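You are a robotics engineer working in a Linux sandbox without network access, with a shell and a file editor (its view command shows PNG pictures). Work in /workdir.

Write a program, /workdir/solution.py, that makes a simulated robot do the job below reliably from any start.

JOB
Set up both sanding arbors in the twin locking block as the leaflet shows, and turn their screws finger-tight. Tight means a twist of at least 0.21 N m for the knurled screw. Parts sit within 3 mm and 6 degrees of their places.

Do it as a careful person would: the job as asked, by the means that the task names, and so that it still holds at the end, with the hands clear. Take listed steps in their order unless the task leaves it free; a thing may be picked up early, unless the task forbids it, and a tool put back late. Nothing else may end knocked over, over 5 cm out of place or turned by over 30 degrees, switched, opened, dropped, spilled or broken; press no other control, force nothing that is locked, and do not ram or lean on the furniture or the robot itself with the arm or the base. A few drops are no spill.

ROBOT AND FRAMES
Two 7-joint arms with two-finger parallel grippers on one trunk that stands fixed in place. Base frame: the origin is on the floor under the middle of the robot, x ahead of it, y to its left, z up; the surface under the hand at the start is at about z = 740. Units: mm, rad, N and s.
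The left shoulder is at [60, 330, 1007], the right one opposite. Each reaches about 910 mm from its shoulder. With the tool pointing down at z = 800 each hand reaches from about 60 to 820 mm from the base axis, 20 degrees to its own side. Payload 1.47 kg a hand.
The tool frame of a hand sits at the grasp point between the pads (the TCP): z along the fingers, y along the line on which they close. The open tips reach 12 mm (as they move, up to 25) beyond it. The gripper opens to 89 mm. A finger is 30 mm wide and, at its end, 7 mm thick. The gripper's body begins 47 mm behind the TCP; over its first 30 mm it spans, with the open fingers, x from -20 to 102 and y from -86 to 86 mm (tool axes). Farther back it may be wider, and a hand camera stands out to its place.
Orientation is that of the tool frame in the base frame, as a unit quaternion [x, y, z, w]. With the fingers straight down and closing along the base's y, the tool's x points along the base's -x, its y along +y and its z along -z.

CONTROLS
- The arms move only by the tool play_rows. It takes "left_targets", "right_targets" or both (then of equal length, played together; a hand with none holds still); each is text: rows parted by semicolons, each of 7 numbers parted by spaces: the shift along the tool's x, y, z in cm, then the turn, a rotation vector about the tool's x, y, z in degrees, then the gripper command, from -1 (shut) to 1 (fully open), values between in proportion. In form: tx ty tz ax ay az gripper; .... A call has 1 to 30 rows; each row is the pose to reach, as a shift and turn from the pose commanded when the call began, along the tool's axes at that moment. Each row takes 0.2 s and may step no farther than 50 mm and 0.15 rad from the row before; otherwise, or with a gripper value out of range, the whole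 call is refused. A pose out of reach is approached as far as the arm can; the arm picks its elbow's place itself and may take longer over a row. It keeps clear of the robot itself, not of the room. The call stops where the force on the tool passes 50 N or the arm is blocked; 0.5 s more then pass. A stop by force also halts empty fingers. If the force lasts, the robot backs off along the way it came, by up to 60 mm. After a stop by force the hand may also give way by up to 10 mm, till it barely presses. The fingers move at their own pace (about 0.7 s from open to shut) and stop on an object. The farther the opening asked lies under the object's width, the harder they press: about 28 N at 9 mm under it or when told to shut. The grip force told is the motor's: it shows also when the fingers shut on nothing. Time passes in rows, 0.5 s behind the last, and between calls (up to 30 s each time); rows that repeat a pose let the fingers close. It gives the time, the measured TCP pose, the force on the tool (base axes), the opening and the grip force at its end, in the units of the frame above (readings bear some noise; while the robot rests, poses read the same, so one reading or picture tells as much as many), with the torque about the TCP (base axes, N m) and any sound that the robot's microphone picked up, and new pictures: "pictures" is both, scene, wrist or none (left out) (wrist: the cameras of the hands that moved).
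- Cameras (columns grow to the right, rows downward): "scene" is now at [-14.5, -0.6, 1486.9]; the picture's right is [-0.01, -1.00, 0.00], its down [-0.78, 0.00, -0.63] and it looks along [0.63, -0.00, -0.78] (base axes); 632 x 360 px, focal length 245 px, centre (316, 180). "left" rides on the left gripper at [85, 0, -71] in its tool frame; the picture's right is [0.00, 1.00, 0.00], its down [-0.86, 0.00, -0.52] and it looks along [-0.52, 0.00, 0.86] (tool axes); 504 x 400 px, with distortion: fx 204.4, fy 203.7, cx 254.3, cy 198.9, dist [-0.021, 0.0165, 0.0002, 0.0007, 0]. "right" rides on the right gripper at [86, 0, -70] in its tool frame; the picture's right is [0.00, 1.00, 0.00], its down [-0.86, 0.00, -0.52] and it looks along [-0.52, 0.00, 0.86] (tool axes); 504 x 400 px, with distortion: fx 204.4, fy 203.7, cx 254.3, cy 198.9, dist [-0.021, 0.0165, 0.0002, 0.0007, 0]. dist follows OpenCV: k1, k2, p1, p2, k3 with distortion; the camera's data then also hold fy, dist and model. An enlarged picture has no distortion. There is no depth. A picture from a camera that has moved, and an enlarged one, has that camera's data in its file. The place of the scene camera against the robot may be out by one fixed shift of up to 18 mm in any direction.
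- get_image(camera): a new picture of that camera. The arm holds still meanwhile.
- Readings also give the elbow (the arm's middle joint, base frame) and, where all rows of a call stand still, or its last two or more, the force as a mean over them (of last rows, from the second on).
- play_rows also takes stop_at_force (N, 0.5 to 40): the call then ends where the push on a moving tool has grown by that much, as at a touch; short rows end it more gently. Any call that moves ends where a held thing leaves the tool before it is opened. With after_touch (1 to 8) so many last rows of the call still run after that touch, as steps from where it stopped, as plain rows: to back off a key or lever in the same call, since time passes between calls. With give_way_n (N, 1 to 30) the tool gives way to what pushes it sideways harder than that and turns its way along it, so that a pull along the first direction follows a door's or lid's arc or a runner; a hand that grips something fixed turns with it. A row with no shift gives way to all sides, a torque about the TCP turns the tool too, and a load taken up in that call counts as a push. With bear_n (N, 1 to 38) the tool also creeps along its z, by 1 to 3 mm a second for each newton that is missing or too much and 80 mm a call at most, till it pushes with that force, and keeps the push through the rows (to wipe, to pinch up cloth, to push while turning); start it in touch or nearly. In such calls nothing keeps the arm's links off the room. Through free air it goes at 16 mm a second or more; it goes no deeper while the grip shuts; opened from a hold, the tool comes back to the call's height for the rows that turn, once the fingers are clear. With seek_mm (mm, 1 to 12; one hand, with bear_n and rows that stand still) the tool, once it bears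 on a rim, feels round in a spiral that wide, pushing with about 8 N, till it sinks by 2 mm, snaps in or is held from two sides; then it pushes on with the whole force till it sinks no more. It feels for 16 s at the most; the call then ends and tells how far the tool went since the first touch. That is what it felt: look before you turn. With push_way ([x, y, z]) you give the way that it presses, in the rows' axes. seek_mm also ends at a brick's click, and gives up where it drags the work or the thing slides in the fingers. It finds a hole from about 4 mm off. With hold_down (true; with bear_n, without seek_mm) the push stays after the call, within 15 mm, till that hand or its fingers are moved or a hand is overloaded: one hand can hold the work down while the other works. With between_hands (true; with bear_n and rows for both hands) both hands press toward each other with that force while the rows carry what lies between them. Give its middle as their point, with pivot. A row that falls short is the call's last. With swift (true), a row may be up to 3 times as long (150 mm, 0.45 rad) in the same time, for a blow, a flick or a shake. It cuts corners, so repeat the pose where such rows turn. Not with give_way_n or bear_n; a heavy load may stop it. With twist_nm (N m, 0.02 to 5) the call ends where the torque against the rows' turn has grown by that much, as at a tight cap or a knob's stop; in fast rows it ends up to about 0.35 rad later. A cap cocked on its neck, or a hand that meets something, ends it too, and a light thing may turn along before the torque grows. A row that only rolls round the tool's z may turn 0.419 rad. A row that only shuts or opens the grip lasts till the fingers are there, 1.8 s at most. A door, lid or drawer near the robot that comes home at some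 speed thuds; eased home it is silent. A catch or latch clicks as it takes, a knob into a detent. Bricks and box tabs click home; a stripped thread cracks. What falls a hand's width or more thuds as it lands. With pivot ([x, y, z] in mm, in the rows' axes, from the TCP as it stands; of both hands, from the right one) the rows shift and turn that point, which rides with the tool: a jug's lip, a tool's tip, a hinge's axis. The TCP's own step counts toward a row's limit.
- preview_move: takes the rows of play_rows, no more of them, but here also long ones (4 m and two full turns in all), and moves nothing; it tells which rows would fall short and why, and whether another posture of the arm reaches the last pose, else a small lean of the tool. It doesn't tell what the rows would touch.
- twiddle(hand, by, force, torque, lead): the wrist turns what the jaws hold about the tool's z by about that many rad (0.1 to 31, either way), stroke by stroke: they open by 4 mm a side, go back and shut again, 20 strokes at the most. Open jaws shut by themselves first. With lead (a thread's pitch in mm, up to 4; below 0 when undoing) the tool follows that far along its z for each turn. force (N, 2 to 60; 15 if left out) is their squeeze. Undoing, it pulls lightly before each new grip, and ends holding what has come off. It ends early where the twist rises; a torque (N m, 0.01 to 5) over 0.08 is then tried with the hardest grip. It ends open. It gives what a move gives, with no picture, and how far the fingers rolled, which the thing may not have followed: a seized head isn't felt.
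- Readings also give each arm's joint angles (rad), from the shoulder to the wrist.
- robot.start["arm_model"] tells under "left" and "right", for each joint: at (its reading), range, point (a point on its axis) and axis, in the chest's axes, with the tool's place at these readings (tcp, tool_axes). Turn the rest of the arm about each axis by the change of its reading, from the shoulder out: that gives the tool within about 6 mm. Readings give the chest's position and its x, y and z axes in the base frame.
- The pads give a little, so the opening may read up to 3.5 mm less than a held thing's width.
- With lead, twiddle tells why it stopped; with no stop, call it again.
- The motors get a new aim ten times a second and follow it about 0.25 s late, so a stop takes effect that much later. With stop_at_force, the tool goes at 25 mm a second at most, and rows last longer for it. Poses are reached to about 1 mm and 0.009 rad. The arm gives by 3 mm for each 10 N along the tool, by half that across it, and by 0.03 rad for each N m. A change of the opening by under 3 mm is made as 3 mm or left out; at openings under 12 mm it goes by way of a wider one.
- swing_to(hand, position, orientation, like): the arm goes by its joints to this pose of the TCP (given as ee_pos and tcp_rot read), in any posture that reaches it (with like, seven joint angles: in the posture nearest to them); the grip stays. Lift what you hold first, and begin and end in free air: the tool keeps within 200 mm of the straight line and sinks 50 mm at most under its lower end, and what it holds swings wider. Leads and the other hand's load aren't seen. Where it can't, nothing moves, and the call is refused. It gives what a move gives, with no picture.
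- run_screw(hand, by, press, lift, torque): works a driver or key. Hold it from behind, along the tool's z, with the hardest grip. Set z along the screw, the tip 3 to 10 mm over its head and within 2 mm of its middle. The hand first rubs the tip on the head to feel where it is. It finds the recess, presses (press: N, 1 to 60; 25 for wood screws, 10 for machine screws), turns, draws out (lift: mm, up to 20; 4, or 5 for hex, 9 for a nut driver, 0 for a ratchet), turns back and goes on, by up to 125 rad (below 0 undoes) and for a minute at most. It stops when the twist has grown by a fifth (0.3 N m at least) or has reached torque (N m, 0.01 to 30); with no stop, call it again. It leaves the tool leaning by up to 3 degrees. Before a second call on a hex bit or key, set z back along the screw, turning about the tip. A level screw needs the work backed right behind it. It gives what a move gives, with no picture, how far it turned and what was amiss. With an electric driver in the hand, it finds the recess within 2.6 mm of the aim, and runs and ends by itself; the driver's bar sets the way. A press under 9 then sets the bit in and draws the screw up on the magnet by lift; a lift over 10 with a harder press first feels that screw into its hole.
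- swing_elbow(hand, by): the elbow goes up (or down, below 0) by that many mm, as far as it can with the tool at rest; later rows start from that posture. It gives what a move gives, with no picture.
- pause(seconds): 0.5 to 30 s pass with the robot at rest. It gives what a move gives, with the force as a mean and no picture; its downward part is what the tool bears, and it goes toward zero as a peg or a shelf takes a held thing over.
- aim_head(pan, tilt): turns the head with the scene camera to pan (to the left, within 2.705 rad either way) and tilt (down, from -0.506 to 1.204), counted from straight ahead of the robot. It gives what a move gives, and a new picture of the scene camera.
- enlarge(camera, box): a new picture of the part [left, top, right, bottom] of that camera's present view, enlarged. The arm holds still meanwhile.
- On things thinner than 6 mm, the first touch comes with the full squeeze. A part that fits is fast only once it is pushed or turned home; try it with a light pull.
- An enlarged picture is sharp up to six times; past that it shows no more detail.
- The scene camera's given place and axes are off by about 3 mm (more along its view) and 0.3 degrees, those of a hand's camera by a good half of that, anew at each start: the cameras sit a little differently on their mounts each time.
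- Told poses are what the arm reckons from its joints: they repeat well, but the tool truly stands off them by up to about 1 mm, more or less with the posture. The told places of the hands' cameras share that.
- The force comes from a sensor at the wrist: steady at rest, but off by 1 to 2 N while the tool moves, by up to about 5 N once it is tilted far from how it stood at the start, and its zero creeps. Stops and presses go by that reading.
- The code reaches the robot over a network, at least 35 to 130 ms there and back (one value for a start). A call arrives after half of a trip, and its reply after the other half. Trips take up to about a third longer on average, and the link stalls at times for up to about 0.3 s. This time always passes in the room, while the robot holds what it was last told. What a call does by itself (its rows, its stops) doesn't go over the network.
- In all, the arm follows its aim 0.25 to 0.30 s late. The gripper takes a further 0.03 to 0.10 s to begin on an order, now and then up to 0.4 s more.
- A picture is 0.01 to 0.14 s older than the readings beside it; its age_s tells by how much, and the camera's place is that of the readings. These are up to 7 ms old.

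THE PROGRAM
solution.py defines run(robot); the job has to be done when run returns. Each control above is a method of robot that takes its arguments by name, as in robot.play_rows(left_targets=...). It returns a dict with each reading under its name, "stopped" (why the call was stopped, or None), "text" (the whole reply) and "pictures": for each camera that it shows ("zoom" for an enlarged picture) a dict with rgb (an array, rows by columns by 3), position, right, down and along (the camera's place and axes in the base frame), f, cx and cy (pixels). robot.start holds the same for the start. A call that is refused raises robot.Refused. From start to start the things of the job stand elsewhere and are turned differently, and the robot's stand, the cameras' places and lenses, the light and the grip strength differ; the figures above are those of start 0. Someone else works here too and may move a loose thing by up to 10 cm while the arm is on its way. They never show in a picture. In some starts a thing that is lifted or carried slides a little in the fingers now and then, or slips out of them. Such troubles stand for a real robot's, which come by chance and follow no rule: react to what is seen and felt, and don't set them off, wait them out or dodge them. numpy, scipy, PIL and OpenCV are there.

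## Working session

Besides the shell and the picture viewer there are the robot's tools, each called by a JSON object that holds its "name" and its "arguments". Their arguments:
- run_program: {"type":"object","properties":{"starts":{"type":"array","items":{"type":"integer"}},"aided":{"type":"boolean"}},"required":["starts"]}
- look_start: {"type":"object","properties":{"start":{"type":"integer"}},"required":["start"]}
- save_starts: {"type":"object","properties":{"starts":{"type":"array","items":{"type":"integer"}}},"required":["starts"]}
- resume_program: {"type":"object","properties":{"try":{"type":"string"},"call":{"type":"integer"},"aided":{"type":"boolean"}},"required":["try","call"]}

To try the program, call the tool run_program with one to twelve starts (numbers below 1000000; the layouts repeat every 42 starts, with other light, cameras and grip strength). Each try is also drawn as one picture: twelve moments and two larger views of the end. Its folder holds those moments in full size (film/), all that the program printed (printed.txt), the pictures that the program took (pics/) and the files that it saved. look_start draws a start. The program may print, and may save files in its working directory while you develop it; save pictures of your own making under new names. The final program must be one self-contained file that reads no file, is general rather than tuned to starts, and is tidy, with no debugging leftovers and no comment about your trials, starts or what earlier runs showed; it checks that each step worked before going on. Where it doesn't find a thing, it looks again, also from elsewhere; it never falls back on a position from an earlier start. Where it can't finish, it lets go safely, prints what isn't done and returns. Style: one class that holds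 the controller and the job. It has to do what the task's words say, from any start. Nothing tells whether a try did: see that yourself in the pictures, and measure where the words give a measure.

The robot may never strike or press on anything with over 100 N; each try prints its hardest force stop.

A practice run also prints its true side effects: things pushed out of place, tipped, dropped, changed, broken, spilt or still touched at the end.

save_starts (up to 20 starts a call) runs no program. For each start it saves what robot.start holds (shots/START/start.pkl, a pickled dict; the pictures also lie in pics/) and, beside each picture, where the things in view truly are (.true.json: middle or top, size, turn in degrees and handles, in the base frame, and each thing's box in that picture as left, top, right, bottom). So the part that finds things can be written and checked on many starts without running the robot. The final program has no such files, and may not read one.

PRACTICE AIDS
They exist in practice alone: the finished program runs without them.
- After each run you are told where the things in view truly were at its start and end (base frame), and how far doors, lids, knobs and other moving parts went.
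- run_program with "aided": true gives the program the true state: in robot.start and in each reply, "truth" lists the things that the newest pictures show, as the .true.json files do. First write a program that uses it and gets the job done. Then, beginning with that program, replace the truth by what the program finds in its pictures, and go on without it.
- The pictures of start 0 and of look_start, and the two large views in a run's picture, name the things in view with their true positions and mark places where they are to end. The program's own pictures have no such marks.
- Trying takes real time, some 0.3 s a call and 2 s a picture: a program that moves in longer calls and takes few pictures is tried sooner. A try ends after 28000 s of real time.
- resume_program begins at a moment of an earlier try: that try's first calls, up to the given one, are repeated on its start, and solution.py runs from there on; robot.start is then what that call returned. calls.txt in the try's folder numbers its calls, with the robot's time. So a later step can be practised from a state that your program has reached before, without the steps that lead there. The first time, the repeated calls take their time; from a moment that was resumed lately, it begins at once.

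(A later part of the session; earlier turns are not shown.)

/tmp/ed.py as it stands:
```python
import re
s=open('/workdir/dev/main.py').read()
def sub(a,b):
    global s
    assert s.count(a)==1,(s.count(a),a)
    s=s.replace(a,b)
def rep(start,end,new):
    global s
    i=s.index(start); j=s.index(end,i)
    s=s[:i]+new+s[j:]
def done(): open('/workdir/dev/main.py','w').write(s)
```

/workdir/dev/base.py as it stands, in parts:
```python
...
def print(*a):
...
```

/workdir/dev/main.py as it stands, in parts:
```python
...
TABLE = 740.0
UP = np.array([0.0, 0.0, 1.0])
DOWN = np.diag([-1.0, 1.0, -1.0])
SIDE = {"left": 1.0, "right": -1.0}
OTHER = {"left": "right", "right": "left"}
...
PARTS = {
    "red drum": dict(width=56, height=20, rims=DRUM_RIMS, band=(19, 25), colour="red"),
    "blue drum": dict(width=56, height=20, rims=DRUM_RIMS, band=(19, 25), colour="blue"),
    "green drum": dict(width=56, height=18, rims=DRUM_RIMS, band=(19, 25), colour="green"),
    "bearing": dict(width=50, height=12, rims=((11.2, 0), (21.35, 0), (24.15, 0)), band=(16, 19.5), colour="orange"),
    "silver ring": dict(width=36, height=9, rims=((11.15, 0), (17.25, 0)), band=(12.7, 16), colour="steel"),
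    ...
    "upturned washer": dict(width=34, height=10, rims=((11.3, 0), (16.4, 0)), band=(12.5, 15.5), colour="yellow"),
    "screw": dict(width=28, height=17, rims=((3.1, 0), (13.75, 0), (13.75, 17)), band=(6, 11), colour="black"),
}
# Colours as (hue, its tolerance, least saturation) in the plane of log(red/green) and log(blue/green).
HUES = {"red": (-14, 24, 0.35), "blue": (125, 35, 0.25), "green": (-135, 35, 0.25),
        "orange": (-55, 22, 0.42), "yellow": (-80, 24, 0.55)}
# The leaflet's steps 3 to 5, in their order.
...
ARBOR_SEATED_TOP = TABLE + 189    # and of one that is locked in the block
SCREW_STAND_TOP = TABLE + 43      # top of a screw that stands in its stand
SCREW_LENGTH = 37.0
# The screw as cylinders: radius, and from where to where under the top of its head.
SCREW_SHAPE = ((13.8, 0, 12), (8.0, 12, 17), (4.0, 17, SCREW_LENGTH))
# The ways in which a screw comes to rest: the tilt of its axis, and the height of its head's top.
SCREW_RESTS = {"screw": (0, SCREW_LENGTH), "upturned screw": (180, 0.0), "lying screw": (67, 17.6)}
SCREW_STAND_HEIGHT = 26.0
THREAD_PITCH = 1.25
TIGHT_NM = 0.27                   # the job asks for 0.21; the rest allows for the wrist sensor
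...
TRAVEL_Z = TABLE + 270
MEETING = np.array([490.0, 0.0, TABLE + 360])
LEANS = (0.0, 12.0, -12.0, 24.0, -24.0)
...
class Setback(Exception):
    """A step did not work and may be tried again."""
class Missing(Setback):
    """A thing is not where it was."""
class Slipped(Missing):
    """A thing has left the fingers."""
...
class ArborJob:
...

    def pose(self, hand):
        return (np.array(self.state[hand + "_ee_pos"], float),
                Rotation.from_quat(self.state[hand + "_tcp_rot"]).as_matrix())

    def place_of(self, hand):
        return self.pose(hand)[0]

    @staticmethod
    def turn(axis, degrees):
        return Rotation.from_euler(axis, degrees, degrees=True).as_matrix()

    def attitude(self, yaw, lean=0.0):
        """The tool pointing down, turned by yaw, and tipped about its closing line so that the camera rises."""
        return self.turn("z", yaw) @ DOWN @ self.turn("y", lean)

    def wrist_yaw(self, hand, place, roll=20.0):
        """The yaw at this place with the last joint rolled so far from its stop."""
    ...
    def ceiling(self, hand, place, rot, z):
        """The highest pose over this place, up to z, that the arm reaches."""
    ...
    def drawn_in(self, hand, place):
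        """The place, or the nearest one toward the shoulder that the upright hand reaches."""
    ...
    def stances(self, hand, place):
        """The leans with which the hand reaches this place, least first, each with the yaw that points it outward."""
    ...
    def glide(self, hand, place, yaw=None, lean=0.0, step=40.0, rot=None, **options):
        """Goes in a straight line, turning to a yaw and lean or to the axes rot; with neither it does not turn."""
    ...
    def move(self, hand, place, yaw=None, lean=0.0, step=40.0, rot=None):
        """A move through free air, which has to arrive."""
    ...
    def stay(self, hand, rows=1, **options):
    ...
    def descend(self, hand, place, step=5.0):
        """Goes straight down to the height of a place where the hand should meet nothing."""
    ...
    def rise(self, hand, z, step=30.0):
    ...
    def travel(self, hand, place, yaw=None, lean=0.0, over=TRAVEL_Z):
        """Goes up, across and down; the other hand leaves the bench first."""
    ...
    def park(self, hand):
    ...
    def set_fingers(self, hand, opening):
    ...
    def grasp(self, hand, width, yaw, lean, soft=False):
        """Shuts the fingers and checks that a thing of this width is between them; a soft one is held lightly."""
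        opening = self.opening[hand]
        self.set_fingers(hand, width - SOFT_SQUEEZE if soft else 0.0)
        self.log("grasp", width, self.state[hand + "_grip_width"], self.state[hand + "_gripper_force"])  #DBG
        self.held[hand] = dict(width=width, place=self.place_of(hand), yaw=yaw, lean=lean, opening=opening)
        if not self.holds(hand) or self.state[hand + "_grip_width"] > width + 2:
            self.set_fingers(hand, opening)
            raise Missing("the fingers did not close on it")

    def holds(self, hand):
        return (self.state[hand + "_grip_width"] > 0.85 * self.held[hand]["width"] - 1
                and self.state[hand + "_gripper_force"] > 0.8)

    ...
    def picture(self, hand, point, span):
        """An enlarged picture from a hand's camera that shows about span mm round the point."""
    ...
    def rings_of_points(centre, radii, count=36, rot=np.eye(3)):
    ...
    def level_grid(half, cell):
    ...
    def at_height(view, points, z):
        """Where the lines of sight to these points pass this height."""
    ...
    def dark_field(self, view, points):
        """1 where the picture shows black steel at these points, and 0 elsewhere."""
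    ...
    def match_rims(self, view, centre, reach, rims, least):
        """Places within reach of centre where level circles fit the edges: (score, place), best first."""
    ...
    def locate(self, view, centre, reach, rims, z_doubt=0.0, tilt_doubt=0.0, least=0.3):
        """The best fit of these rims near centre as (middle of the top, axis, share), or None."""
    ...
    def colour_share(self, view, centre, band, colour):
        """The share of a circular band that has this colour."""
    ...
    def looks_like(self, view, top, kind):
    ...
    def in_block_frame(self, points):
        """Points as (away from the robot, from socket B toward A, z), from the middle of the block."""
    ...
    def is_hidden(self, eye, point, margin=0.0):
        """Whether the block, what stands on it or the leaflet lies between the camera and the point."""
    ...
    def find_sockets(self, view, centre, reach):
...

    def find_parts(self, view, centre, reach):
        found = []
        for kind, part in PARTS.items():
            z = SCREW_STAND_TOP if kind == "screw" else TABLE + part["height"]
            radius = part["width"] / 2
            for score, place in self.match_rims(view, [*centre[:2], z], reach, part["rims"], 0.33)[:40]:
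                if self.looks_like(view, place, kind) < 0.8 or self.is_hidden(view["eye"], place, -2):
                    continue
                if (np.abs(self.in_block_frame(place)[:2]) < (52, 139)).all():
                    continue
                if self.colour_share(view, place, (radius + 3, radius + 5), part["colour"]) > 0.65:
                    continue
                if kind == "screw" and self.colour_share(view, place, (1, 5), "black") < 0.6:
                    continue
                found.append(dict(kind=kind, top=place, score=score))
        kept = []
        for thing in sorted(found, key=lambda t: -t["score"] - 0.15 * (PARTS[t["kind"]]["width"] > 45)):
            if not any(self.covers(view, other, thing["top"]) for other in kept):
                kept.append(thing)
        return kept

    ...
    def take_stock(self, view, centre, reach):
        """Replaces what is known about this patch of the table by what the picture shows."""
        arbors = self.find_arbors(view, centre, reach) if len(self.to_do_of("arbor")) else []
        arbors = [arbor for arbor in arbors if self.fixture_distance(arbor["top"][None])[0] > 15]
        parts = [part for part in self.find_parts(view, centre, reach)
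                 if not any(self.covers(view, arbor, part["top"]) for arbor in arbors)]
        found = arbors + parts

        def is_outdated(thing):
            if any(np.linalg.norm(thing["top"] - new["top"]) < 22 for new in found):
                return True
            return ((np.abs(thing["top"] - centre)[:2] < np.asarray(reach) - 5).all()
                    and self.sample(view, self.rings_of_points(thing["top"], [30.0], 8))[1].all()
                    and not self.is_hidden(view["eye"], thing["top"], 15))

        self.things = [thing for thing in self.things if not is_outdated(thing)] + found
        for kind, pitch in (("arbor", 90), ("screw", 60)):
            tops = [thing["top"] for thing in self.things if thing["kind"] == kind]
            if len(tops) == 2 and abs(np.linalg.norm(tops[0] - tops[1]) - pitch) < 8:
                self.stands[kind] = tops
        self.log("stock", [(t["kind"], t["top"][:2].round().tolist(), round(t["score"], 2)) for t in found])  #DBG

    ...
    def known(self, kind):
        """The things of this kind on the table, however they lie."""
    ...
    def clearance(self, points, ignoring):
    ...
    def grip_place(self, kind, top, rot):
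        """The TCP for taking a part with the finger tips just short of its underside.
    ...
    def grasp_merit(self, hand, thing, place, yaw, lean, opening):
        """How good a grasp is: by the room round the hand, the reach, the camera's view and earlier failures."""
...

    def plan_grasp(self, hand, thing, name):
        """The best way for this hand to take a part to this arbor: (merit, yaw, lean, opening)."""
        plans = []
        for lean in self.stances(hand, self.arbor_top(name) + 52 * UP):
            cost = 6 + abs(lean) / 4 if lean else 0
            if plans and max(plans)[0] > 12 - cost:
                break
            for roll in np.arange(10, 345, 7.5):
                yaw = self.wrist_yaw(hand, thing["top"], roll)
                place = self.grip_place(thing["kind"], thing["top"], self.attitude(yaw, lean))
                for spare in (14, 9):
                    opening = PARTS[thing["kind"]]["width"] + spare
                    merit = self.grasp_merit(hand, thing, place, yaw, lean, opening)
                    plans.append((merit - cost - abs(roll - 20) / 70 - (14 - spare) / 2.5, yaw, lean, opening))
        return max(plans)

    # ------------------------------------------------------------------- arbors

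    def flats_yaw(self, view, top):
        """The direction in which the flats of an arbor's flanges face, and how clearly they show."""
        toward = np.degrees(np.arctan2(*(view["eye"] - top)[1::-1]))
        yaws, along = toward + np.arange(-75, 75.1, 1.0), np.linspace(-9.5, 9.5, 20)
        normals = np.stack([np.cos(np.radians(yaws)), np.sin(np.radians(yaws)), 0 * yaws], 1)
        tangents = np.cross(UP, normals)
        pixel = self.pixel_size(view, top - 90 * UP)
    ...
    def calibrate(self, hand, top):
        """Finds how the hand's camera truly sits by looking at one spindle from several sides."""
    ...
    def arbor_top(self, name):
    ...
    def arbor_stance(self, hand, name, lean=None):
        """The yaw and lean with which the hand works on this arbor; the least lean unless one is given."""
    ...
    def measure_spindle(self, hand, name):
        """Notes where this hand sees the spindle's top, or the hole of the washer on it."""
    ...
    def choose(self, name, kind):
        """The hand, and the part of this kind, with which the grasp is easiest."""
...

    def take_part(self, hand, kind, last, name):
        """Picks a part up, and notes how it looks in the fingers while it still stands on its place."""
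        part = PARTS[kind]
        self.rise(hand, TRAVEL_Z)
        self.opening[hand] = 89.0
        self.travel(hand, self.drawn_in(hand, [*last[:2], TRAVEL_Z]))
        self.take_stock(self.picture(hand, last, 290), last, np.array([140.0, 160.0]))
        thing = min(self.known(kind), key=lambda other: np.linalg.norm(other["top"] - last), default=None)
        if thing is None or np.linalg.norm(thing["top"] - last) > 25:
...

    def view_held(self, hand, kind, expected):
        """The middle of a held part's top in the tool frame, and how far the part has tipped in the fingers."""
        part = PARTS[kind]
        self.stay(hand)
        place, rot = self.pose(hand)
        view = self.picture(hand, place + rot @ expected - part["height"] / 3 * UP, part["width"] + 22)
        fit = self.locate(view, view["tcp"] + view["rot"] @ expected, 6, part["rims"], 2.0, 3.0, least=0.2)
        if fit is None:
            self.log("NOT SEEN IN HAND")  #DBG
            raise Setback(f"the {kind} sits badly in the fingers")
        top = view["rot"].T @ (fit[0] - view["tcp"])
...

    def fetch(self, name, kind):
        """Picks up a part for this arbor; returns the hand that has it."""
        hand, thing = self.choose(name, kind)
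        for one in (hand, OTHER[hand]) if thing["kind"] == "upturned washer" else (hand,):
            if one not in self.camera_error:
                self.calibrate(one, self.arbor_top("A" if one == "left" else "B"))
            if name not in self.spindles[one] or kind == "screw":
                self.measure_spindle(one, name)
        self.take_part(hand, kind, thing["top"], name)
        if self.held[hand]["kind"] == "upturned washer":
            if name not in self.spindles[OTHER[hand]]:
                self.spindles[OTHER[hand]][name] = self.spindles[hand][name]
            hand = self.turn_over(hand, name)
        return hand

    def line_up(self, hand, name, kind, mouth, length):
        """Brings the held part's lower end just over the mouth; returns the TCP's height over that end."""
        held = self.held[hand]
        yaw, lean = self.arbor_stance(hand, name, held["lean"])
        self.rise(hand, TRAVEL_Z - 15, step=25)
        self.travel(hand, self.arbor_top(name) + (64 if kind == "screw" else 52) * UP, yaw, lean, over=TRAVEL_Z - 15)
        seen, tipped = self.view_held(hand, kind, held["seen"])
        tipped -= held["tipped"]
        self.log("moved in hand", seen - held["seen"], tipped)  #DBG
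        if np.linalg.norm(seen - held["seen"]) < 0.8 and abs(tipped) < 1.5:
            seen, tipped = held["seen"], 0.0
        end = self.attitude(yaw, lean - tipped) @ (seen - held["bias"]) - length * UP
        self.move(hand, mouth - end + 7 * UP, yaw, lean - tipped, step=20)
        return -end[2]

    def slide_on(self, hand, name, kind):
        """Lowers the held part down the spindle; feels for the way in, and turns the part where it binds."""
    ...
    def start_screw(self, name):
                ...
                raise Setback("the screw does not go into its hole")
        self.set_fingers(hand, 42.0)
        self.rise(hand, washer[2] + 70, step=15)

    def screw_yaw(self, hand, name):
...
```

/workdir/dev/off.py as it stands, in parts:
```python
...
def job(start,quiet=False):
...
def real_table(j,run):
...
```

```bash
cd /workdir; cat > /tmp/e2.py <<'E'
exec(open('/tmp/ed.py').read())
sub('''    "screw": dict(width=28, height=17, rims=((3.1, 0), (13.75, 0), (13.75, 17)), band=(6, 11), colour="black"),
}''','''    "screw": dict(width=28, height=17, rims=((3.1, 0), (13.75, 0), (13.75, 17)), band=(6, 11), colour="black"),
    "upturned screw": dict(width=28, height=20, grip=8),
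    "lying screw": dict(width=28, height=17.6),
}
RIMMED = [kind for kind, part in PARTS.items() if "rims" in part]''')
sub('''SCREW_STAND_TOP = TABLE + 43      # top of a screw that stands in its stand
SCREW_LENGTH = 37.0
# The screw as cylinders: radius, and from where to where under the top of its head.
SCREW_SHAPE = ((13.8, 0, 12), (8.0, 12, 17), (4.0, 17, SCREW_LENGTH))
# The ways in which a screw comes to rest: the tilt of its axis, and the height of its head's top.
SCREW_RESTS = {"screw": (0, SCREW_LENGTH), "upturned screw": (180, 0.0), "lying screw": (67, 17.6)}
SCREW_STAND_HEIGHT = 26.0
''','''SCREW_STAND_TOP = TABLE + 43      # top of a screw that stands in its stand
SCREW_LENGTH = 37.0
# The screw as cylinders: radius, and from where to where along its axis, from the middle of its head.
SCREW_SHAPE = ((13.8, 6, -6), (8.0, -6, -11), (4.0, -11, -31))
# The ways in which a screw comes to rest: the tilt of its axis, and the height of the middle of its head.
SCREW_RESTS = {"screw": (0, 31.0), "upturned screw": (180, 6.0), "lying screw": (67, 15.2)}
SCREW_STAND_HEIGHT = 26.0
''')
sub('''        return (self.state[hand + "_grip_width"] > 0.85 * self.held[hand]["width"] - 1''','''        return (self.state[hand + "_grip_width"] > 0.9 * self.held[hand]["width"] - 4''')
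sub('''        self.held[hand] = dict(width=width, place=self.place_of(hand), yaw=yaw, lean=lean, opening=opening)''',
    '''        self.held[hand] = dict(width=width, place=self.place_of(hand), yaw=yaw, lean=lean, opening=opening)''')
rep('''    def find_parts(self, view, centre, reach):''','''    @staticmethod
    def covers(view, thing, point):''','''    def lies_open(self, view, place):
        """Whether this is a place on the bench, beside the block and in plain view."""
        away, across, _ = self.in_block_frame(place)
        on_bench = -240 < away < 260 and abs(across) < 480
        return on_bench and (abs(away) > 52 or abs(across) > 139) and not self.is_hidden(view["eye"], place, -2)

    def find_parts(self, view, centre, reach):
        found = []
        for kind in RIMMED:
            part = PARTS[kind]
            z = SCREW_STAND_TOP if kind == "screw" else TABLE + part["height"]
            radius = part["width"] / 2
            for score, place in self.match_rims(view, [*centre[:2], z], reach, part["rims"], 0.33)[:40]:
                if self.looks_like(view, place, kind) < 0.8 or not self.lies_open(view, place):
                    continue
                if self.colour_share(view, place, (radius + 3, radius + 5), part["colour"]) > 0.65:
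                    continue
                if kind == "screw" and self.colour_share(view, place, (1, 5), "black") < 0.6:
                    continue
                found.append(dict(kind=kind, top=place, score=score))
        kept = []
        for thing in sorted(found, key=lambda t: -t["score"] - 0.15 * (PARTS[t["kind"]]["width"] > 45)):
            if not any(self.covers(view, other, thing["top"]) for other in kept):
                kept.append(thing)
        return kept

    def find_screws(self, view, centre, reach):
        """Screws, however they lie, by their dark outlines."""
        grid = self.level_grid(reach, 1.5) + [*centre[:2], TABLE + 20]
        dark = self.dark_field(view, grid)
        blobs = cv2.GaussianBlur(dark, (0, 0), 5) - cv2.GaussianBlur(dark, (0, 0), 15)
        places = grid[(blobs == maximum_filter(blobs, 21)) & (blobs > 0.3)]
        screws = [self.fit_screw([view], place, 0.8) for place in places if self.lies_open(view, place)]
        self.log("screws", [(t["kind"], t["top"].round().tolist(), round(t["score"], 2)) for t in screws])  #DBG
        return [screw for screw in screws if screw["score"] > 0.35]

    def outline_gains(self, view, head, axis, shape, cell):
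        """For shifts of a screw by up to 10 mm: the dark area that it explains, less the area that it gets wrong.
        Also returns the area of its outline."""
        half, frame = int(40 / cell), Rotation.align_vectors([axis], [UP])[0].as_matrix()
        inner = np.zeros((2 * half + 1, 2 * half + 1), np.float32)
        for radius, *ends in shape:
            rims = np.concatenate([self.rings_of_points(head + end * axis, [radius], 24, frame) for end in ends])
            flat = (self.at_height(view, rims, head[2]) - head)[..., 1::-1] / cell + half
            cv2.fillConvexPoly(inner, cv2.convexHull(np.round(16 * flat).astype(np.int32)), 1, shift=4)
        margin = cv2.dilate(inner, np.ones((2 * int(2.5 / cell) + 1,) * 2, np.uint8)) - inner
        dark = self.dark_field(view, head + self.level_grid(half * cell + 10, cell))
        gains = cv2.GaussianBlur(cv2.matchTemplate(dark, 2 * inner - margin, cv2.TM_CCORR), (0, 0), 1.0) - inner.sum()
        perspective = ((view["eye"][2] - TABLE) / (view["eye"] - head)[2]) ** 2
        return gains * perspective, inner.sum() * perspective

    def fit_screw(self, views, near, cell):
        """The pose in which a screw near this point, as the first view shows it, fits all views best."""
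        rests = [("screw", SCREW_STAND_TOP - SCREW_LENGTH, 0, SCREW_SHAPE[:2])]
        rests += [(kind, base, heading, SCREW_SHAPE) for kind in SCREW_RESTS for base in (TABLE, TABLE + SCREW_STAND_HEIGHT)
                  for heading in np.arange(0, 360, 15 * cell if kind == "lying screw" else 360)]
        fits = []
        for kind, base, heading, shape in rests:
            tilt, height = SCREW_RESTS[kind]
            axis = self.turn("z", heading) @ self.turn("y", tilt) @ UP
            head = self.at_height(views[0], near, base + height)
            gains, area = (sum(terms) for terms in zip(*(self.outline_gains(view, head, axis, shape, cell) for view in views)))
            head[:2] += (np.unravel_index(np.argmax(gains), gains.shape) - (np.array(gains.shape) - 1) / 2) * cell
            top, axis = (head - 31 * axis, UP) if kind == "upturned screw" else (head + 6 * axis, axis)
            fits.append((gains.max(), dict(kind=kind, top=top, head=head, axis=axis, score=float(gains.max() / area))))
        self.fits = fits  #DBG
        return max(fits, key=lambda fit: fit[0])[1]

''')
sub('''                 if not any(self.covers(view, arbor, part["top"]) for arbor in arbors)]
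        found = arbors + parts
''','''                 if not any(self.covers(view, arbor, part["top"]) for arbor in arbors)]
        if self.to_do[0][1] == "screw":
            parts = [part for part in parts if part["kind"] != "screw"] + self.find_screws(view, centre, reach)
        found = arbors + parts
''')
rep('''    def plan_grasp(self, hand, thing, name):''','''    # ------------------------------------------------------------------- arbors''','''    def grasp_rolls(self, hand, thing):
        """The rolls of the wrist to choose from; a lying screw is taken across its axis."""
        if thing["kind"] != "lying screw":
            return np.arange(10, 345, 7.5)
        heading = np.degrees(np.arctan2(*thing["axis"][1::-1]))
        rolls = SIDE[hand] * (heading + np.array([0, 180]) - self.wrist_yaw(hand, thing["top"], 0)) % 360
        return rolls[(rolls > 10) & (rolls < 345)]

    def plan_grasp(self, hand, thing, name):
        """The best way for this hand to take a part to this arbor: (merit, yaw, lean, opening)."""
        plans = []
        for lean in LEANS if thing["kind"] == "lying screw" else self.stances(hand, self.arbor_top(name) + 52 * UP):
            cost = 6 + abs(lean) / 4 if lean else 0
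            if plans and max(plans)[0] > 12 - cost:
                break
            for roll in self.grasp_rolls(hand, thing):
                yaw = self.wrist_yaw(hand, thing["top"], roll)
                place = self.grip_place(thing["kind"], thing["top"], self.attitude(yaw, lean))
                for spare in (14, 9):
                    opening = PARTS[thing["kind"]]["width"] + spare
                    merit = self.grasp_merit(hand, thing, place, yaw, lean, opening)
                    plans.append((merit - cost - abs(roll - 20) / 70 - (14 - spare) / 2.5, yaw, lean, opening))
        return max(plans)

''')
rep('''    def take_part(self, hand, kind, last, name):''','''    def view_held(self, hand, kind, expected):''','''    def approach(self, hand, thing, name):
        """Brings the open hand over a part as it is best taken; returns the yaw and lean."""
        _, yaw, lean, self.opening[hand] = self.plan_grasp(hand, thing, name)
        self.log("plan", thing["kind"], hand, self.plan_grasp(hand, thing, name))  #DBG
        rot = self.attitude(yaw, lean)
        grip = self.grip_place(thing["kind"], thing["top"], rot)
        self.rise(hand, TRAVEL_Z - 20)
        self.failed_grasps.append((hand, yaw, thing["top"]))
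        self.move(hand, self.ceiling(hand, grip, rot, TRAVEL_Z - 20), yaw, lean)
        self.move(hand, grip + 100 * UP, yaw, lean)
        self.descend(hand, grip + 48 * UP, step=8)
        return yaw, lean

    def measure_part(self, hand, thing, kind, overview):
        """Updates a part's place, and the way it lies, from a picture taken close by."""
        view = self.picture(hand, thing.get("head", thing["top"]), 75 if kind == "screw" else PARTS[kind]["width"] + 25)
        if kind == "screw":
            screw = self.fit_screw([overview, view], thing["head"], 0.4)
            self.log("SCREW", screw)  #DBG
            if screw["score"] < 0.3:
                raise Missing("the screw is no longer there")
            thing.update(screw)
        if thing["kind"] in RIMMED:
            fits = {look: self.locate(view, thing["top"], 9, PARTS[look]["rims"], least=0.2)
                    for look in RIMMED if look.endswith(kind)}
            look, fit = max(fits.items(), key=lambda item: item[1][2] if item[1] else 0)
            if fit is None:
                raise Missing(f"the {kind} is no longer there")
            thing.update(kind=look, top=fit[0])

    def take_part(self, hand, kind, last, name):
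        """Picks a part up, and notes how it looks in the fingers while it still stands on its place."""
        self.rise(hand, TRAVEL_Z)
        self.opening[hand] = 89.0
        self.travel(hand, self.drawn_in(hand, [*last[:2], TRAVEL_Z]))
        overview = self.picture(hand, last, 290)
        self.take_stock(overview, last, np.array([140.0, 160.0]))
        thing = min(self.known(kind), key=lambda other: np.linalg.norm(other["top"] - last), default=None)
        if thing is None or np.linalg.norm((thing["top"] - last)[:2]) > 25:
            raise Setback(f"the {kind} is no longer there")
        yaw, lean = self.approach(hand, thing, name)
        self.measure_part(hand, thing, kind, overview)
        if thing["kind"] == "lying screw":
            self.failed_grasps.pop()
            yaw, lean = self.approach(hand, thing, name)
        part = PARTS[thing["kind"]]
        grip = self.grip_place(thing["kind"], thing["top"], self.attitude(yaw, lean))
        self.move(hand, grip + 46 * UP, yaw, lean)
        self.descend(hand, grip)
        self.grasp(hand, part.get("grip", part["width"]), yaw, lean, soft="drum" in kind)
        self.failed_grasps.pop()
        self.things = [other for other in self.things if other is not thing]
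        self.note_held(hand, thing["kind"], thing["top"], thing.get("axis", UP))
        if thing["kind"] in RIMMED:
            held = self.held[hand]
            seen, tipped = self.view_held(hand, thing["kind"], held["seen"])
            held.update(seen=seen, bias=(seen - held["seen"]) * [1, 0, 1], tipped=tipped)

    def note_held(self, hand, kind, top, axis):
        """Notes where the held part's top is in the tool frame, and the lean with which its axis is upright."""
        place, rot = self.pose(hand)
        self.held[hand].update(kind=kind, seen=rot.T @ (top - place) * [1, 0, 1], bias=np.zeros(3), tipped=0.0,
                               upright=float(np.degrees(np.arctan2(axis @ rot[:, 0], -axis @ rot[:, 2]))))

    def turn_over(self, giver, name, kind):
        """Passes an upturned part to the other hand, which takes it from its true top; returns that hand."""
        taker, held, part = OTHER[giver], self.held[giver], PARTS[kind]
        lean = self.arbor_stance(taker, name)[1]
        rooms = {hand: MEETING + [0, 110 * SIDE[hand], 0] for hand in SIDE}
        spare_places = [np.array([MEETING[0] - 30, y, TABLE + 25]) for y in range(-120, 121, 40)]
        spare_place = max(spare_places, key=lambda place: self.clearance(place[None], None))
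        self.park(taker)
        self.rise(giver, TRAVEL_Z, step=25)
        self.opening[taker] = part["width"] + 14
        try:
            for hand in (giver, taker):
                self.move(hand, rooms[hand], 90 * SIDE[hand])
                self.move(hand, rooms[hand], 90 * SIDE[hand], 90 + (held["lean"] if hand == giver else 0))
            self.move(giver, MEETING)
            place, rot = self.pose(giver)
            frame = self.attitude(90 * SIDE[taker], 90) @ self.turn("z", -90 * SIDE[taker]) @ DOWN.T
            length = SCREW_LENGTH if kind == "screw" else part["height"]
            face = place + rot @ (held["seen"] - held["bias"]) + length * frame[:, 2]
            grip = face + frame @ self.grip_place(kind, np.zeros(3), self.attitude(0, lean))
            self.move(taker, rooms[taker], rot=frame @ self.attitude(0, lean))
            self.move(taker, grip + 35 * frame[:, 2], step=20)
            self.stay(taker)
            self.glide(taker, grip, step=5, stop_at_force=5)
            self.log("handover miss", self.place_of(taker) - grip)  #DBG
            self.dbg_scene()  #DBG
            if np.linalg.norm(self.place_of(taker) - grip) > 2.5:
                raise Setback("the hands do not meet")
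            self.grasp(taker, part["width"], self.wrist_yaw(taker, spare_place), lean)
            self.held[taker]["place"] = spare_place
            self.note_held(taker, kind, face, frame[:, 2])
            self.set_fingers(giver, held["opening"])
        finally:
            self.part_hands(rooms)
        return taker

    def part_hands(self, rooms):
        """Draws the hands apart after they have met, and turns them upright."""
        level = [hand for hand in SIDE if self.aim[hand][1][2, 2] > -0.7]
        for hand in level:
            with suppress(Slipped):
                self.move(hand, rooms[hand], step=20)
        for hand in level:
            with suppress(Slipped):
                self.move(hand, rooms[hand], rot=self.attitude(90 * SIDE[hand], 90))
            with suppress(Slipped):
                self.move(hand, rooms[hand], 90 * SIDE[hand])
        if not any(self.held.values()):
            raise Slipped("it slipped out of the fingers")

''')
rep('''    def fetch(self, name, kind):''','''    def slide_on(self, hand, name, kind):''','''    def fetch(self, name, kind):
        """Picks up a part for this arbor; returns the hand that has it."""
        hand, thing = self.choose(name, kind)
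        if hand not in self.camera_error:
            self.calibrate(hand, self.arbor_top("A" if hand == "left" else "B"))
        if name not in self.spindles[hand] or kind == "screw":
            self.measure_spindle(hand, name)
        self.take_part(hand, kind, thing["top"], name)
        if "upturned" in self.held[hand]["kind"]:
            self.spindles[OTHER[hand]].setdefault(name, self.spindles[hand][name])
            hand = self.turn_over(hand, name, kind)
        return hand

    def line_up(self, hand, name, kind, mouth, length):
        """Brings the held part's lower end just over the mouth; returns the TCP's height over that end."""
        held = self.held[hand]
        steep = abs(held["upright"]) > 36
        yaw, lean = self.arbor_stance(hand, name, held["upright"] if steep else held["lean"])
        over = TRAVEL_Z + 80 if steep else TRAVEL_Z - 15
        self.rise(hand, over, step=25)
        self.travel(hand, self.arbor_top(name) + (64 if kind == "screw" else 52) * UP, yaw, lean, over=over)
        seen, tipped = (held["seen"], 0.0) if steep else self.view_held(hand, kind, held["seen"])
        tipped -= held["tipped"]
        self.log("moved in hand", seen - held["seen"], tipped)  #DBG
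        if np.linalg.norm(seen - held["seen"]) < 0.8 and abs(tipped) < 1.5:
            seen, tipped = held["seen"], 0.0
        end = self.attitude(yaw, lean - tipped) @ (seen - held["bias"]) - length * UP
        self.move(hand, mouth - end + 7 * UP, yaw, lean - tipped, step=20)
        return -end[2]

''')
sub('''        self.set_fingers(hand, 42.0)
        self.rise(hand, washer[2] + 70, step=15)
''','''        self.set_fingers(hand, 42.0)
        self.rise(hand, washer[2] + 70 + 90 * abs(self.aim[hand][1][2, 0]), step=15)
''')
done()
E
python3 /tmp/e2.py
cat > /tmp/t2.py <<'E'
import sys; sys.path.insert(0,'/workdir/dev')
from off import *
import json
for s in (2,5,9,16,18):
    run=f'020_start{s}'; j=job(s,True); real_table(j,run); j.to_do=[('A','screw')]
    for n in (1,2):
        v=view(j,run,n); j.sockets=j.sockets or j.find_sockets(v,np.array([v['tcp'][0]+45,v['tcp'][1],TABLE]),np.array([250.,300])) or {}
    L=open(f'/workdir/runs/{run}/log.txt').read()
    T=json.loads(re.findall(r'TRUTH 12 (.*)',L)[0])
    for n in (1,2,13,14):
        v=view(j,run,n); t0=time.time(); F=j.find_screws(v,np.array([v['tcp'][0]+45,v['tcp'][1],TABLE]),np.array([250.,300]))
        print(n,[(t['kind'],t['top'].round().tolist(),round(t['score'],2)) for t in F],round(time.time()-t0,1))
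    for k,t in enumerate(T):
        c=np.array(t['centre']); print(s,c,t['tilt'],t['yaw'])
        o=view(j,run,12); F=j.find_screws(o,c,np.array([40.,40])); 
        if not F: print('none'); continue
        f0=min(F,key=lambda f:np.linalg.norm(f['head']-c))
        for n in (15+3*k,16+3*k,17+3*k):
            v=view(j,run,n); t0=time.time()
            f=j.fit_screw([o,v],f0['head'],0.4)
            best={}
            for a,b in j.fits: key=(b['kind'][:2],round(b['head'][2]-740)); best[key]=max(best.get(key,-9),a)
            m=max(best.values())
            print('   ',n,f['kind'],f['axis'],f['top'],round(f['score'],2),{f'{a}{b}':round(float(x/m),2) for (a,b),x in best.items()},round(time.time()-t0,1))
E
python3 /tmp/t2.py
```

```text
Traceback (most recent call last):
  File "/tmp/t2.py", line 11, in <module>
    v=view(j,run,n); t0=time.time(); F=j.find_screws(v,np.array([v['tcp'][0]+45,v['tcp'][1],TABLE]),np.array([250.,300]))
                                       ~~~~~~~~~~~~~^^^^^^^^^^^^^^^^^^^^^^^^^^^^^^^^^^^^^^^^^^^^^^^^^^^^^^^^^^^^^^^^^^^^^
  File "/workdir/dev/main.py", line 594, in find_screws
    screws = [self.fit_screw([view], place, 0.8) for place in places if self.lies_open(view, place)]
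                                                                        ~~~~~~~~~~~~~~^^^^^^^^^^^^^
  File "/workdir/dev/main.py", line 564, in lies_open
    away, across, _ = self.in_block_frame(place)
                      ~~~~~~~~~~~~~~~~~~~^^^^^^^
  File "/workdir/dev/main.py", line 527, in in_block_frame
    across = (self.sockets["A"] - self.sockets["B"])[:2]
              ~~~~~~~~~~~~^^^^^
KeyError: 'A'
```

```bash
cd /workdir; grep -n "pic\|stock" runs/020_start2/log.txt | head -12 | cut -c1-200; sed -i 's/    for n in (1,2):$/    for n in (1,2,3,4):/' /tmp/t2.py; python3 /tmp/t2.py
```

```text
26:[2]   . newkey pictures {}
32:[10]   . pic 1 left
34:[13]   . pic 2 right
37:[18]   . pic 3 left
40:[24]   . pic 4 right
41:[24] stock [('arbor', [527.0, 250.0], 0.97), ('arbor', [439.0, 241.0], 0.93), ('bearing', [439.0, 103.0], 0.98), ('silver ring', [422.0, 22.0], 0.99), ('washer', [488.0, 34.0], 0.99), ('washer', [5
42:[24] stock [('red drum', [447.0, -323.0], 0.99), ('blue drum', [430.0, -220.0], 0.99), ('green drum', [547.0, -279.0], 0.99), ('silver ring', [495.0, -141.0], 0.99), ('silver ring', [420.0, -115.0]
43:[24] stock [('blue drum', [431.0, -221.0], 0.98), ('bearing', [438.0, 102.0], 0.97), ('silver ring', [422.0, -118.0], 0.99), ('silver ring', [421.0, 21.0], 0.98), ('silver ring', [496.0, -143.0], 0
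44:[24] stock [('blue drum', [430.0, -220.0], 0.99), ('red drum', [447.0, -323.0], 0.99), ('bearing', [437.0, 106.0], 0.98), ('green drum', [546.0, -279.0], 0.98), ('silver ring', [421.0, -116.0], 0.9
46:[35]   . pic 5 right
47:[35] stock [('green drum', [546.0, -280.0], 0.99), ('screw', [624.0, -313.0], 0.76), ('screw', [626.0, -252.0], 0.69)]
52:[42]   . pic 6 right
1 [('lying screw', [366.0, 110.0, 784.0], 0.62), ('screw', [505.0, -41.0, 803.0], 0.58), ('screw', [505.0, -41.0, 803.0], 0.58), ('lying screw', [765.0, 439.0, 784.0], 0.7)] 0.8
2 [('screw', [504.0, -83.0, 803.0], 0.5), ('upturned screw', [639.0, -320.0, 777.0], 0.72), ('upturned screw', [641.0, -256.0, 777.0], 0.74), ('lying screw', [773.0, -453.0, 784.0], 0.74)] 0.9
13 [('lying screw', [365.0, 111.0, 784.0], 0.64), ('screw', [505.0, -40.0, 803.0], 0.58), ('screw', [505.0, -40.0, 803.0], 0.58), ('lying screw', [768.0, 438.0, 784.0], 0.7)] 0.7
14 [('lying screw', [367.0, -362.0, 784.0], 0.49), ('screw', [503.0, -82.0, 803.0], 0.52), ('screw', [511.0, -203.0, 777.0], 0.76), ('upturned screw', [575.0, -213.0, 777.0], 0.79), ('lying screw', [778.0, -454.0, 784.0], 0.73)] 1.0
2 [ 571. -215.  758.] 180 173.0
    15 upturned screw [0. 0. 1.] [ 572.61 -214.18  777.  ] 0.83 {'sc37': 0.68, 'sc31': 0.78, 'sc57': 0.19, 'up6': 1.0, 'up32': 0.66, 'ly15': 0.91, 'ly41': 0.53} 1.8
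    16 upturned screw [0. 0. 1.] [ 572.21 -214.18  777.  ] 0.83 {'sc37': -0.0, 'sc31': 0.25, 'sc57': -0.0, 'up6': 1.0, 'up32': 0.07, 'ly15': 0.79, 'ly41': -0.0} 2.0
    17 upturned screw [0. 0. 1.] [ 572.21 -214.58  777.  ] 0.82 {'sc37': -0.0, 'sc31': -0.0, 'sc57': -0.0, 'up6': 1.0, 'up32': -0.0, 'ly15': 0.69, 'ly41': -0.0} 2.0
2 [ 509. -205.  758.] 0 75.0
    18 screw [0. 0. 1.] [ 509.69 -203.71  777.  ] 0.86 {'sc37': 0.88, 'sc31': 1.0, 'sc57': 0.44, 'up6': 0.65, 'up32': 0.92, 'ly15': 0.71, 'ly41': 0.69} 1.9
    19 screw [0. 0. 1.] [ 509.29 -204.11  777.  ] 0.84 {'sc37': 0.91, 'sc31': 1.0, 'sc57': 0.04, 'up6': 0.31, 'up32': 0.91, 'ly15': 0.42, 'ly41': 0.68} 2.0
    20 screw [0. 0. 1.] [ 508.89 -204.11  777.  ] 0.84 {'sc37': 0.89, 'sc31': 1.0, 'sc57': -0.0, 'up6': 0.15, 'up32': 0.91, 'ly15': 0.25, 'ly41': 0.67} 2.0
1 [('screw', [493.0, -30.0, 803.0], 0.61), ('screw', [492.0, -29.0, 803.0], 0.6), ('lying screw', [759.0, 452.0, 784.0], 0.71)] 0.7
2 [('screw', [492.0, -74.0, 803.0], 0.56), ('upturned screw', [646.0, -270.0, 777.0], 0.51), ('upturned screw', [665.0, -331.0, 777.0], 0.45), ('lying screw', [762.0, -438.0, 784.0], 0.7)] 0.8
13 [('screw', [493.0, -29.0, 803.0], 0.58), ('screw', [492.0, -28.0, 803.0], 0.56), ('lying screw', [755.0, 448.0, 784.0], 0.7)] 0.5
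14 [('screw', [491.0, -74.0, 803.0], 0.61), ('upturned screw', [544.0, -348.0, 777.0], 0.72), ('lying screw', [762.0, -439.0, 784.0], 0.7)] 0.8
5 [ 538. -341.  758.] 0 -53.0
    15 screw [0. 0. 1.] [ 537.47 -339.56  777.  ] 0.74 {'sc37': 0.86, 'sc31': 1.0, 'sc57': 0.2, 'up6': 0.71, 'up32': 0.86, 'ly15': 0.77, 'ly41': 0.67} 1.9
    16 screw [0. 0. 1.] [ 539.47 -340.36  777.  ] 0.77 {'sc37': 0.85, 'sc31': 1.0, 'sc57': 0.26, 'up6': 0.55, 'up32': 0.94, 'ly15': 0.63, 'ly41': 0.67} 1.9
    17 screw [0. 0. 1.] [ 539.07 -342.36  777.  ] 0.63 {'sc37': 0.7, 'sc31': 1.0, 'sc57': -0.0, 'up6': 0.3, 'up32': 0.83, 'ly15': 0.37, 'ly41': 0.47} 2.1
5 [ 550. -292.  750.] 67 18.0
    18 lying screw [-0.28 -0.88  0.39] [ 544.8  -307.03  757.54] 0.63 {'sc37': 0.09, 'sc31': 0.26, 'sc57': -0.0, 'up6': 0.63, 'up32': 0.08, 'ly15': 1.0, 'ly41': 0.08} 1.9
    19 lying screw [-0.28 -0.88  0.39] [ 546.8  -307.83  757.54] 0.64 {'sc37': -0.0, 'sc31': 0.11, 'sc57': -0.0, 'up6': 0.58, 'up32': 0.0, 'ly15': 1.0, 'ly41': -0.0} 1.8
    20 lying screw [-0.28 -0.88  0.39] [ 546.   -309.43  757.54] 0.52 {'sc37': -0.0, 'sc31': -0.0, 'sc57': -0.0, 'up6': 0.66, 'up32': -0.0, 'ly15': 1.0, 'ly41': -0.0} 1.8
1 [('lying screw', [483.0, -51.0, 784.0], 0.53)] 0.3
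2 [('screw', [483.0, -97.0, 803.0], 0.66), ('lying screw', [705.0, -342.0, 758.0], 0.78), ('screw', [702.0, -276.0, 783.0], 0.74), ('lying screw', [778.0, -462.0, 784.0], 0.7)] 0.8
13 [('lying screw', [483.0, -52.0, 784.0], 0.57)] 0.5
14 [('screw', [482.0, -97.0, 803.0], 0.55), ('screw', [612.0, -266.0, 777.0], 0.77), ('lying screw', [625.0, -367.0, 758.0], 0.73), ('lying screw', [775.0, -457.0, 784.0], 0.73)] 1.2
9 [ 619. -351.  750.] 67 -109.0
    15 lying screw [ 0.37 -0.84  0.39] [ 624.91 -366.77  757.54] 0.84 {'sc37': 0.17, 'sc31': 0.28, 'sc57': -0.0, 'up6': 0.48, 'up32': 0.13, 'ly15': 1.0, 'ly41': 0.27} 1.8
    16 lying screw [ 0.37 -0.84  0.39] [ 624.91 -366.37  757.54] 0.8 {'sc37': 0.22, 'sc31': 0.38, 'sc57': -0.0, 'up6': 0.64, 'up32': 0.18, 'ly15': 1.0, 'ly41': 0.14} 1.8
    17 lying screw [ 0.37 -0.84  0.39] [ 624.91 -365.97  757.54] 0.8 {'sc37': -0.0, 'sc31': 0.14, 'sc57': -0.0, 'up6': 0.64, 'up32': -0.0, 'ly15': 1.0, 'ly41': -0.0} 1.7
9 [ 612. -266.  758.] 0 -23.0
    18 screw [0. 0. 1.] [ 611.05 -266.42  777.  ] 0.89 {'sc37': 0.86, 'sc31': 1.0, 'sc57': 0.18, 'up6': 0.53, 'up32': 0.88, 'ly15': 0.6, 'ly41': 0.68} 1.7
    19 screw [0. 0. 1.] [ 611.05 -266.02  777.  ] 0.89 {'sc37': 0.76, 'sc31': 1.0, 'sc57': -0.0, 'up6': 0.23, 'up32': 0.87, 'ly15': 0.38, 'ly41': 0.59} 1.7
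    20 screw [0. 0. 1.] [ 611.05 -265.62  777.  ] 0.86 {'sc37': 0.78, 'sc31': 1.0, 'sc57': -0.0, 'up6': 0.19, 'up32': 0.88, 'ly15': 0.31, 'ly41': 0.6} 1.7
1 [('screw', [492.0, -45.0, 803.0], 0.59), ('screw', [492.0, -45.0, 803.0], 0.57)] 0.6
2 [('lying screw', [359.0, -100.0, 758.0], 0.46), ('lying screw', [359.0, -370.0, 758.0], 0.52), ('screw', [494.0, -81.0, 803.0], 0.64), ('upturned screw', [633.0, -286.0, 777.0], 0.7), ('upturned screw', [670.0, -339.0, 777.0], 0.68), ('lying screw', [755.0, -448.0, 784.0], 0.69)] 1.0
13 [('screw', [492.0, -45.0, 803.0], 0.61), ('screw', [493.0, -44.0, 803.0], 0.6)] 0.5
14 [('lying screw', [359.0, -101.0, 758.0], 0.47), ('lying screw', [359.0, -370.0, 758.0], 0.5), ('screw', [494.0, -81.0, 803.0], 0.65), ('lying screw', [535.0, -366.0, 758.0], 0.66), ('upturned screw', [555.0, -231.0, 777.0], 0.67), ('lying screw', [759.0, -441.0, 784.0], 0.69)] 1.0
16 [ 540. -353.  750.] 67 14.0
    15 lying screw [-0.   -0.92  0.39] [ 537.16 -366.51  757.54] 0.74 {'sc37': -0.0, 'sc31': 0.08, 'sc57': -0.0, 'up6': 0.52, 'up32': -0.0, 'ly15': 1.0, 'ly41': -0.0} 1.7
    16 lying screw [-0.   -0.92  0.39] [ 539.96 -366.91  757.54] 0.62 {'sc37': 0.48, 'sc31': 0.6, 'sc57': -0.0, 'up6': 0.81, 'up32': 0.39, 'ly15': 1.0, 'ly41': 0.47} 1.7
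    17 lying screw [ 0.1  -0.92  0.39] [ 542.13 -369.68  757.54] 0.48 {'sc37': -0.0, 'sc31': -0.0, 'sc57': -0.0, 'up6': 0.97, 'up32': -0.0, 'ly15': 1.0, 'ly41': -0.0} 1.7
16 [ 556. -234.  758.] 180 -101.0
    18 upturned screw [0. 0. 1.] [ 554.12 -231.44  777.  ] 0.73 {'sc37': 0.32, 'sc31': 0.54, 'sc57': -0.0, 'up6': 1.0, 'up32': 0.36, 'ly15': 0.82, 'ly41': 0.11} 1.7
    19 upturned screw [0. 0. 1.] [ 555.72 -231.04  777.  ] 0.81 {'sc37': 0.24, 'sc31': 0.44, 'sc57': -0.0, 'up6': 1.0, 'up32': 0.28, 'ly15': 0.84, 'ly41': 0.12} 1.7
    20 upturned screw [0. 0. 1.] [ 556.92 -233.84  777.  ] 0.67 {'sc37': -0.0, 'sc31': 0.11, 'sc57': -0.0, 'up6': 1.0, 'up32': -0.0, 'ly15': 0.86, 'ly41': -0.0} 1.7
1 [] 0.2
2 [('screw', [554.0, -145.0, 803.0], 0.49), ('lying screw', [705.0, -276.0, 784.0], 0.68), ('lying screw', [725.0, -342.0, 758.0], 0.73), ('lying screw', [777.0, -455.0, 784.0], 0.7)] 0.8
13 [] 0.4
14 [('lying screw', [462.0, -330.0, 758.0], 0.64), ('screw', [554.0, -145.0, 803.0], 0.45), ('upturned screw', [644.0, -348.0, 777.0], 0.65), ('lying screw', [773.0, -453.0, 784.0], 0.74)] 0.7
18 [ 475. -327.  750.] 67 -66.0
    15 lying screw [-0.9  -0.19  0.39] [ 459.18 -331.26  757.54] 0.78 {'sc37': 0.55, 'sc31': 0.67, 'sc57': -0.0, 'up6': 0.84, 'up32': 0.55, 'ly15': 1.0, 'ly41': 0.44} 1.7
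    16 lying screw [-0.9  -0.19  0.39] [ 458.38 -330.06  757.54] 0.62 {'sc37': -0.0, 'sc31': 0.13, 'sc57': -0.0, 'up6': 0.76, 'up32': -0.0, 'ly15': 1.0, 'ly41': -0.0} 1.7
    17 lying screw [-0.88 -0.28  0.39] [ 458.93 -331.02  757.54] 0.65 {'sc37': -0.0, 'sc31': 0.26, 'sc57': -0.0, 'up6': 0.66, 'up32': -0.0, 'ly15': 1.0, 'ly41': -0.0} 1.8
18 [ 631. -340.  758.] 0 23.0
    18 screw [0. 0. 1.] [ 630.3 -339.6  777. ] 0.67 {'sc37': 0.89, 'sc31': 1.0, 'sc57': 0.45, 'up6': 0.72, 'up32': 0.78, 'ly15': 0.85, 'ly41': 0.76} 1.8
    19 screw [0. 0. 1.] [ 628.7 -338.8  777. ] 0.65 {'sc37': 0.68, 'sc31': 1.0, 'sc57': -0.0, 'up6': 0.11, 'up32': 0.76, 'ly15': 0.38, 'ly41': 0.47} 1.8
    20 screw [0. 0. 1.] [ 629.1 -337.6  777. ] 0.61 {'sc37': 0.62, 'sc31': 1.0, 'sc57': -0.0, 'up6': -0.0, 'up32': 0.73, 'ly15': 0.15, 'ly41': 0.22} 1.7
```

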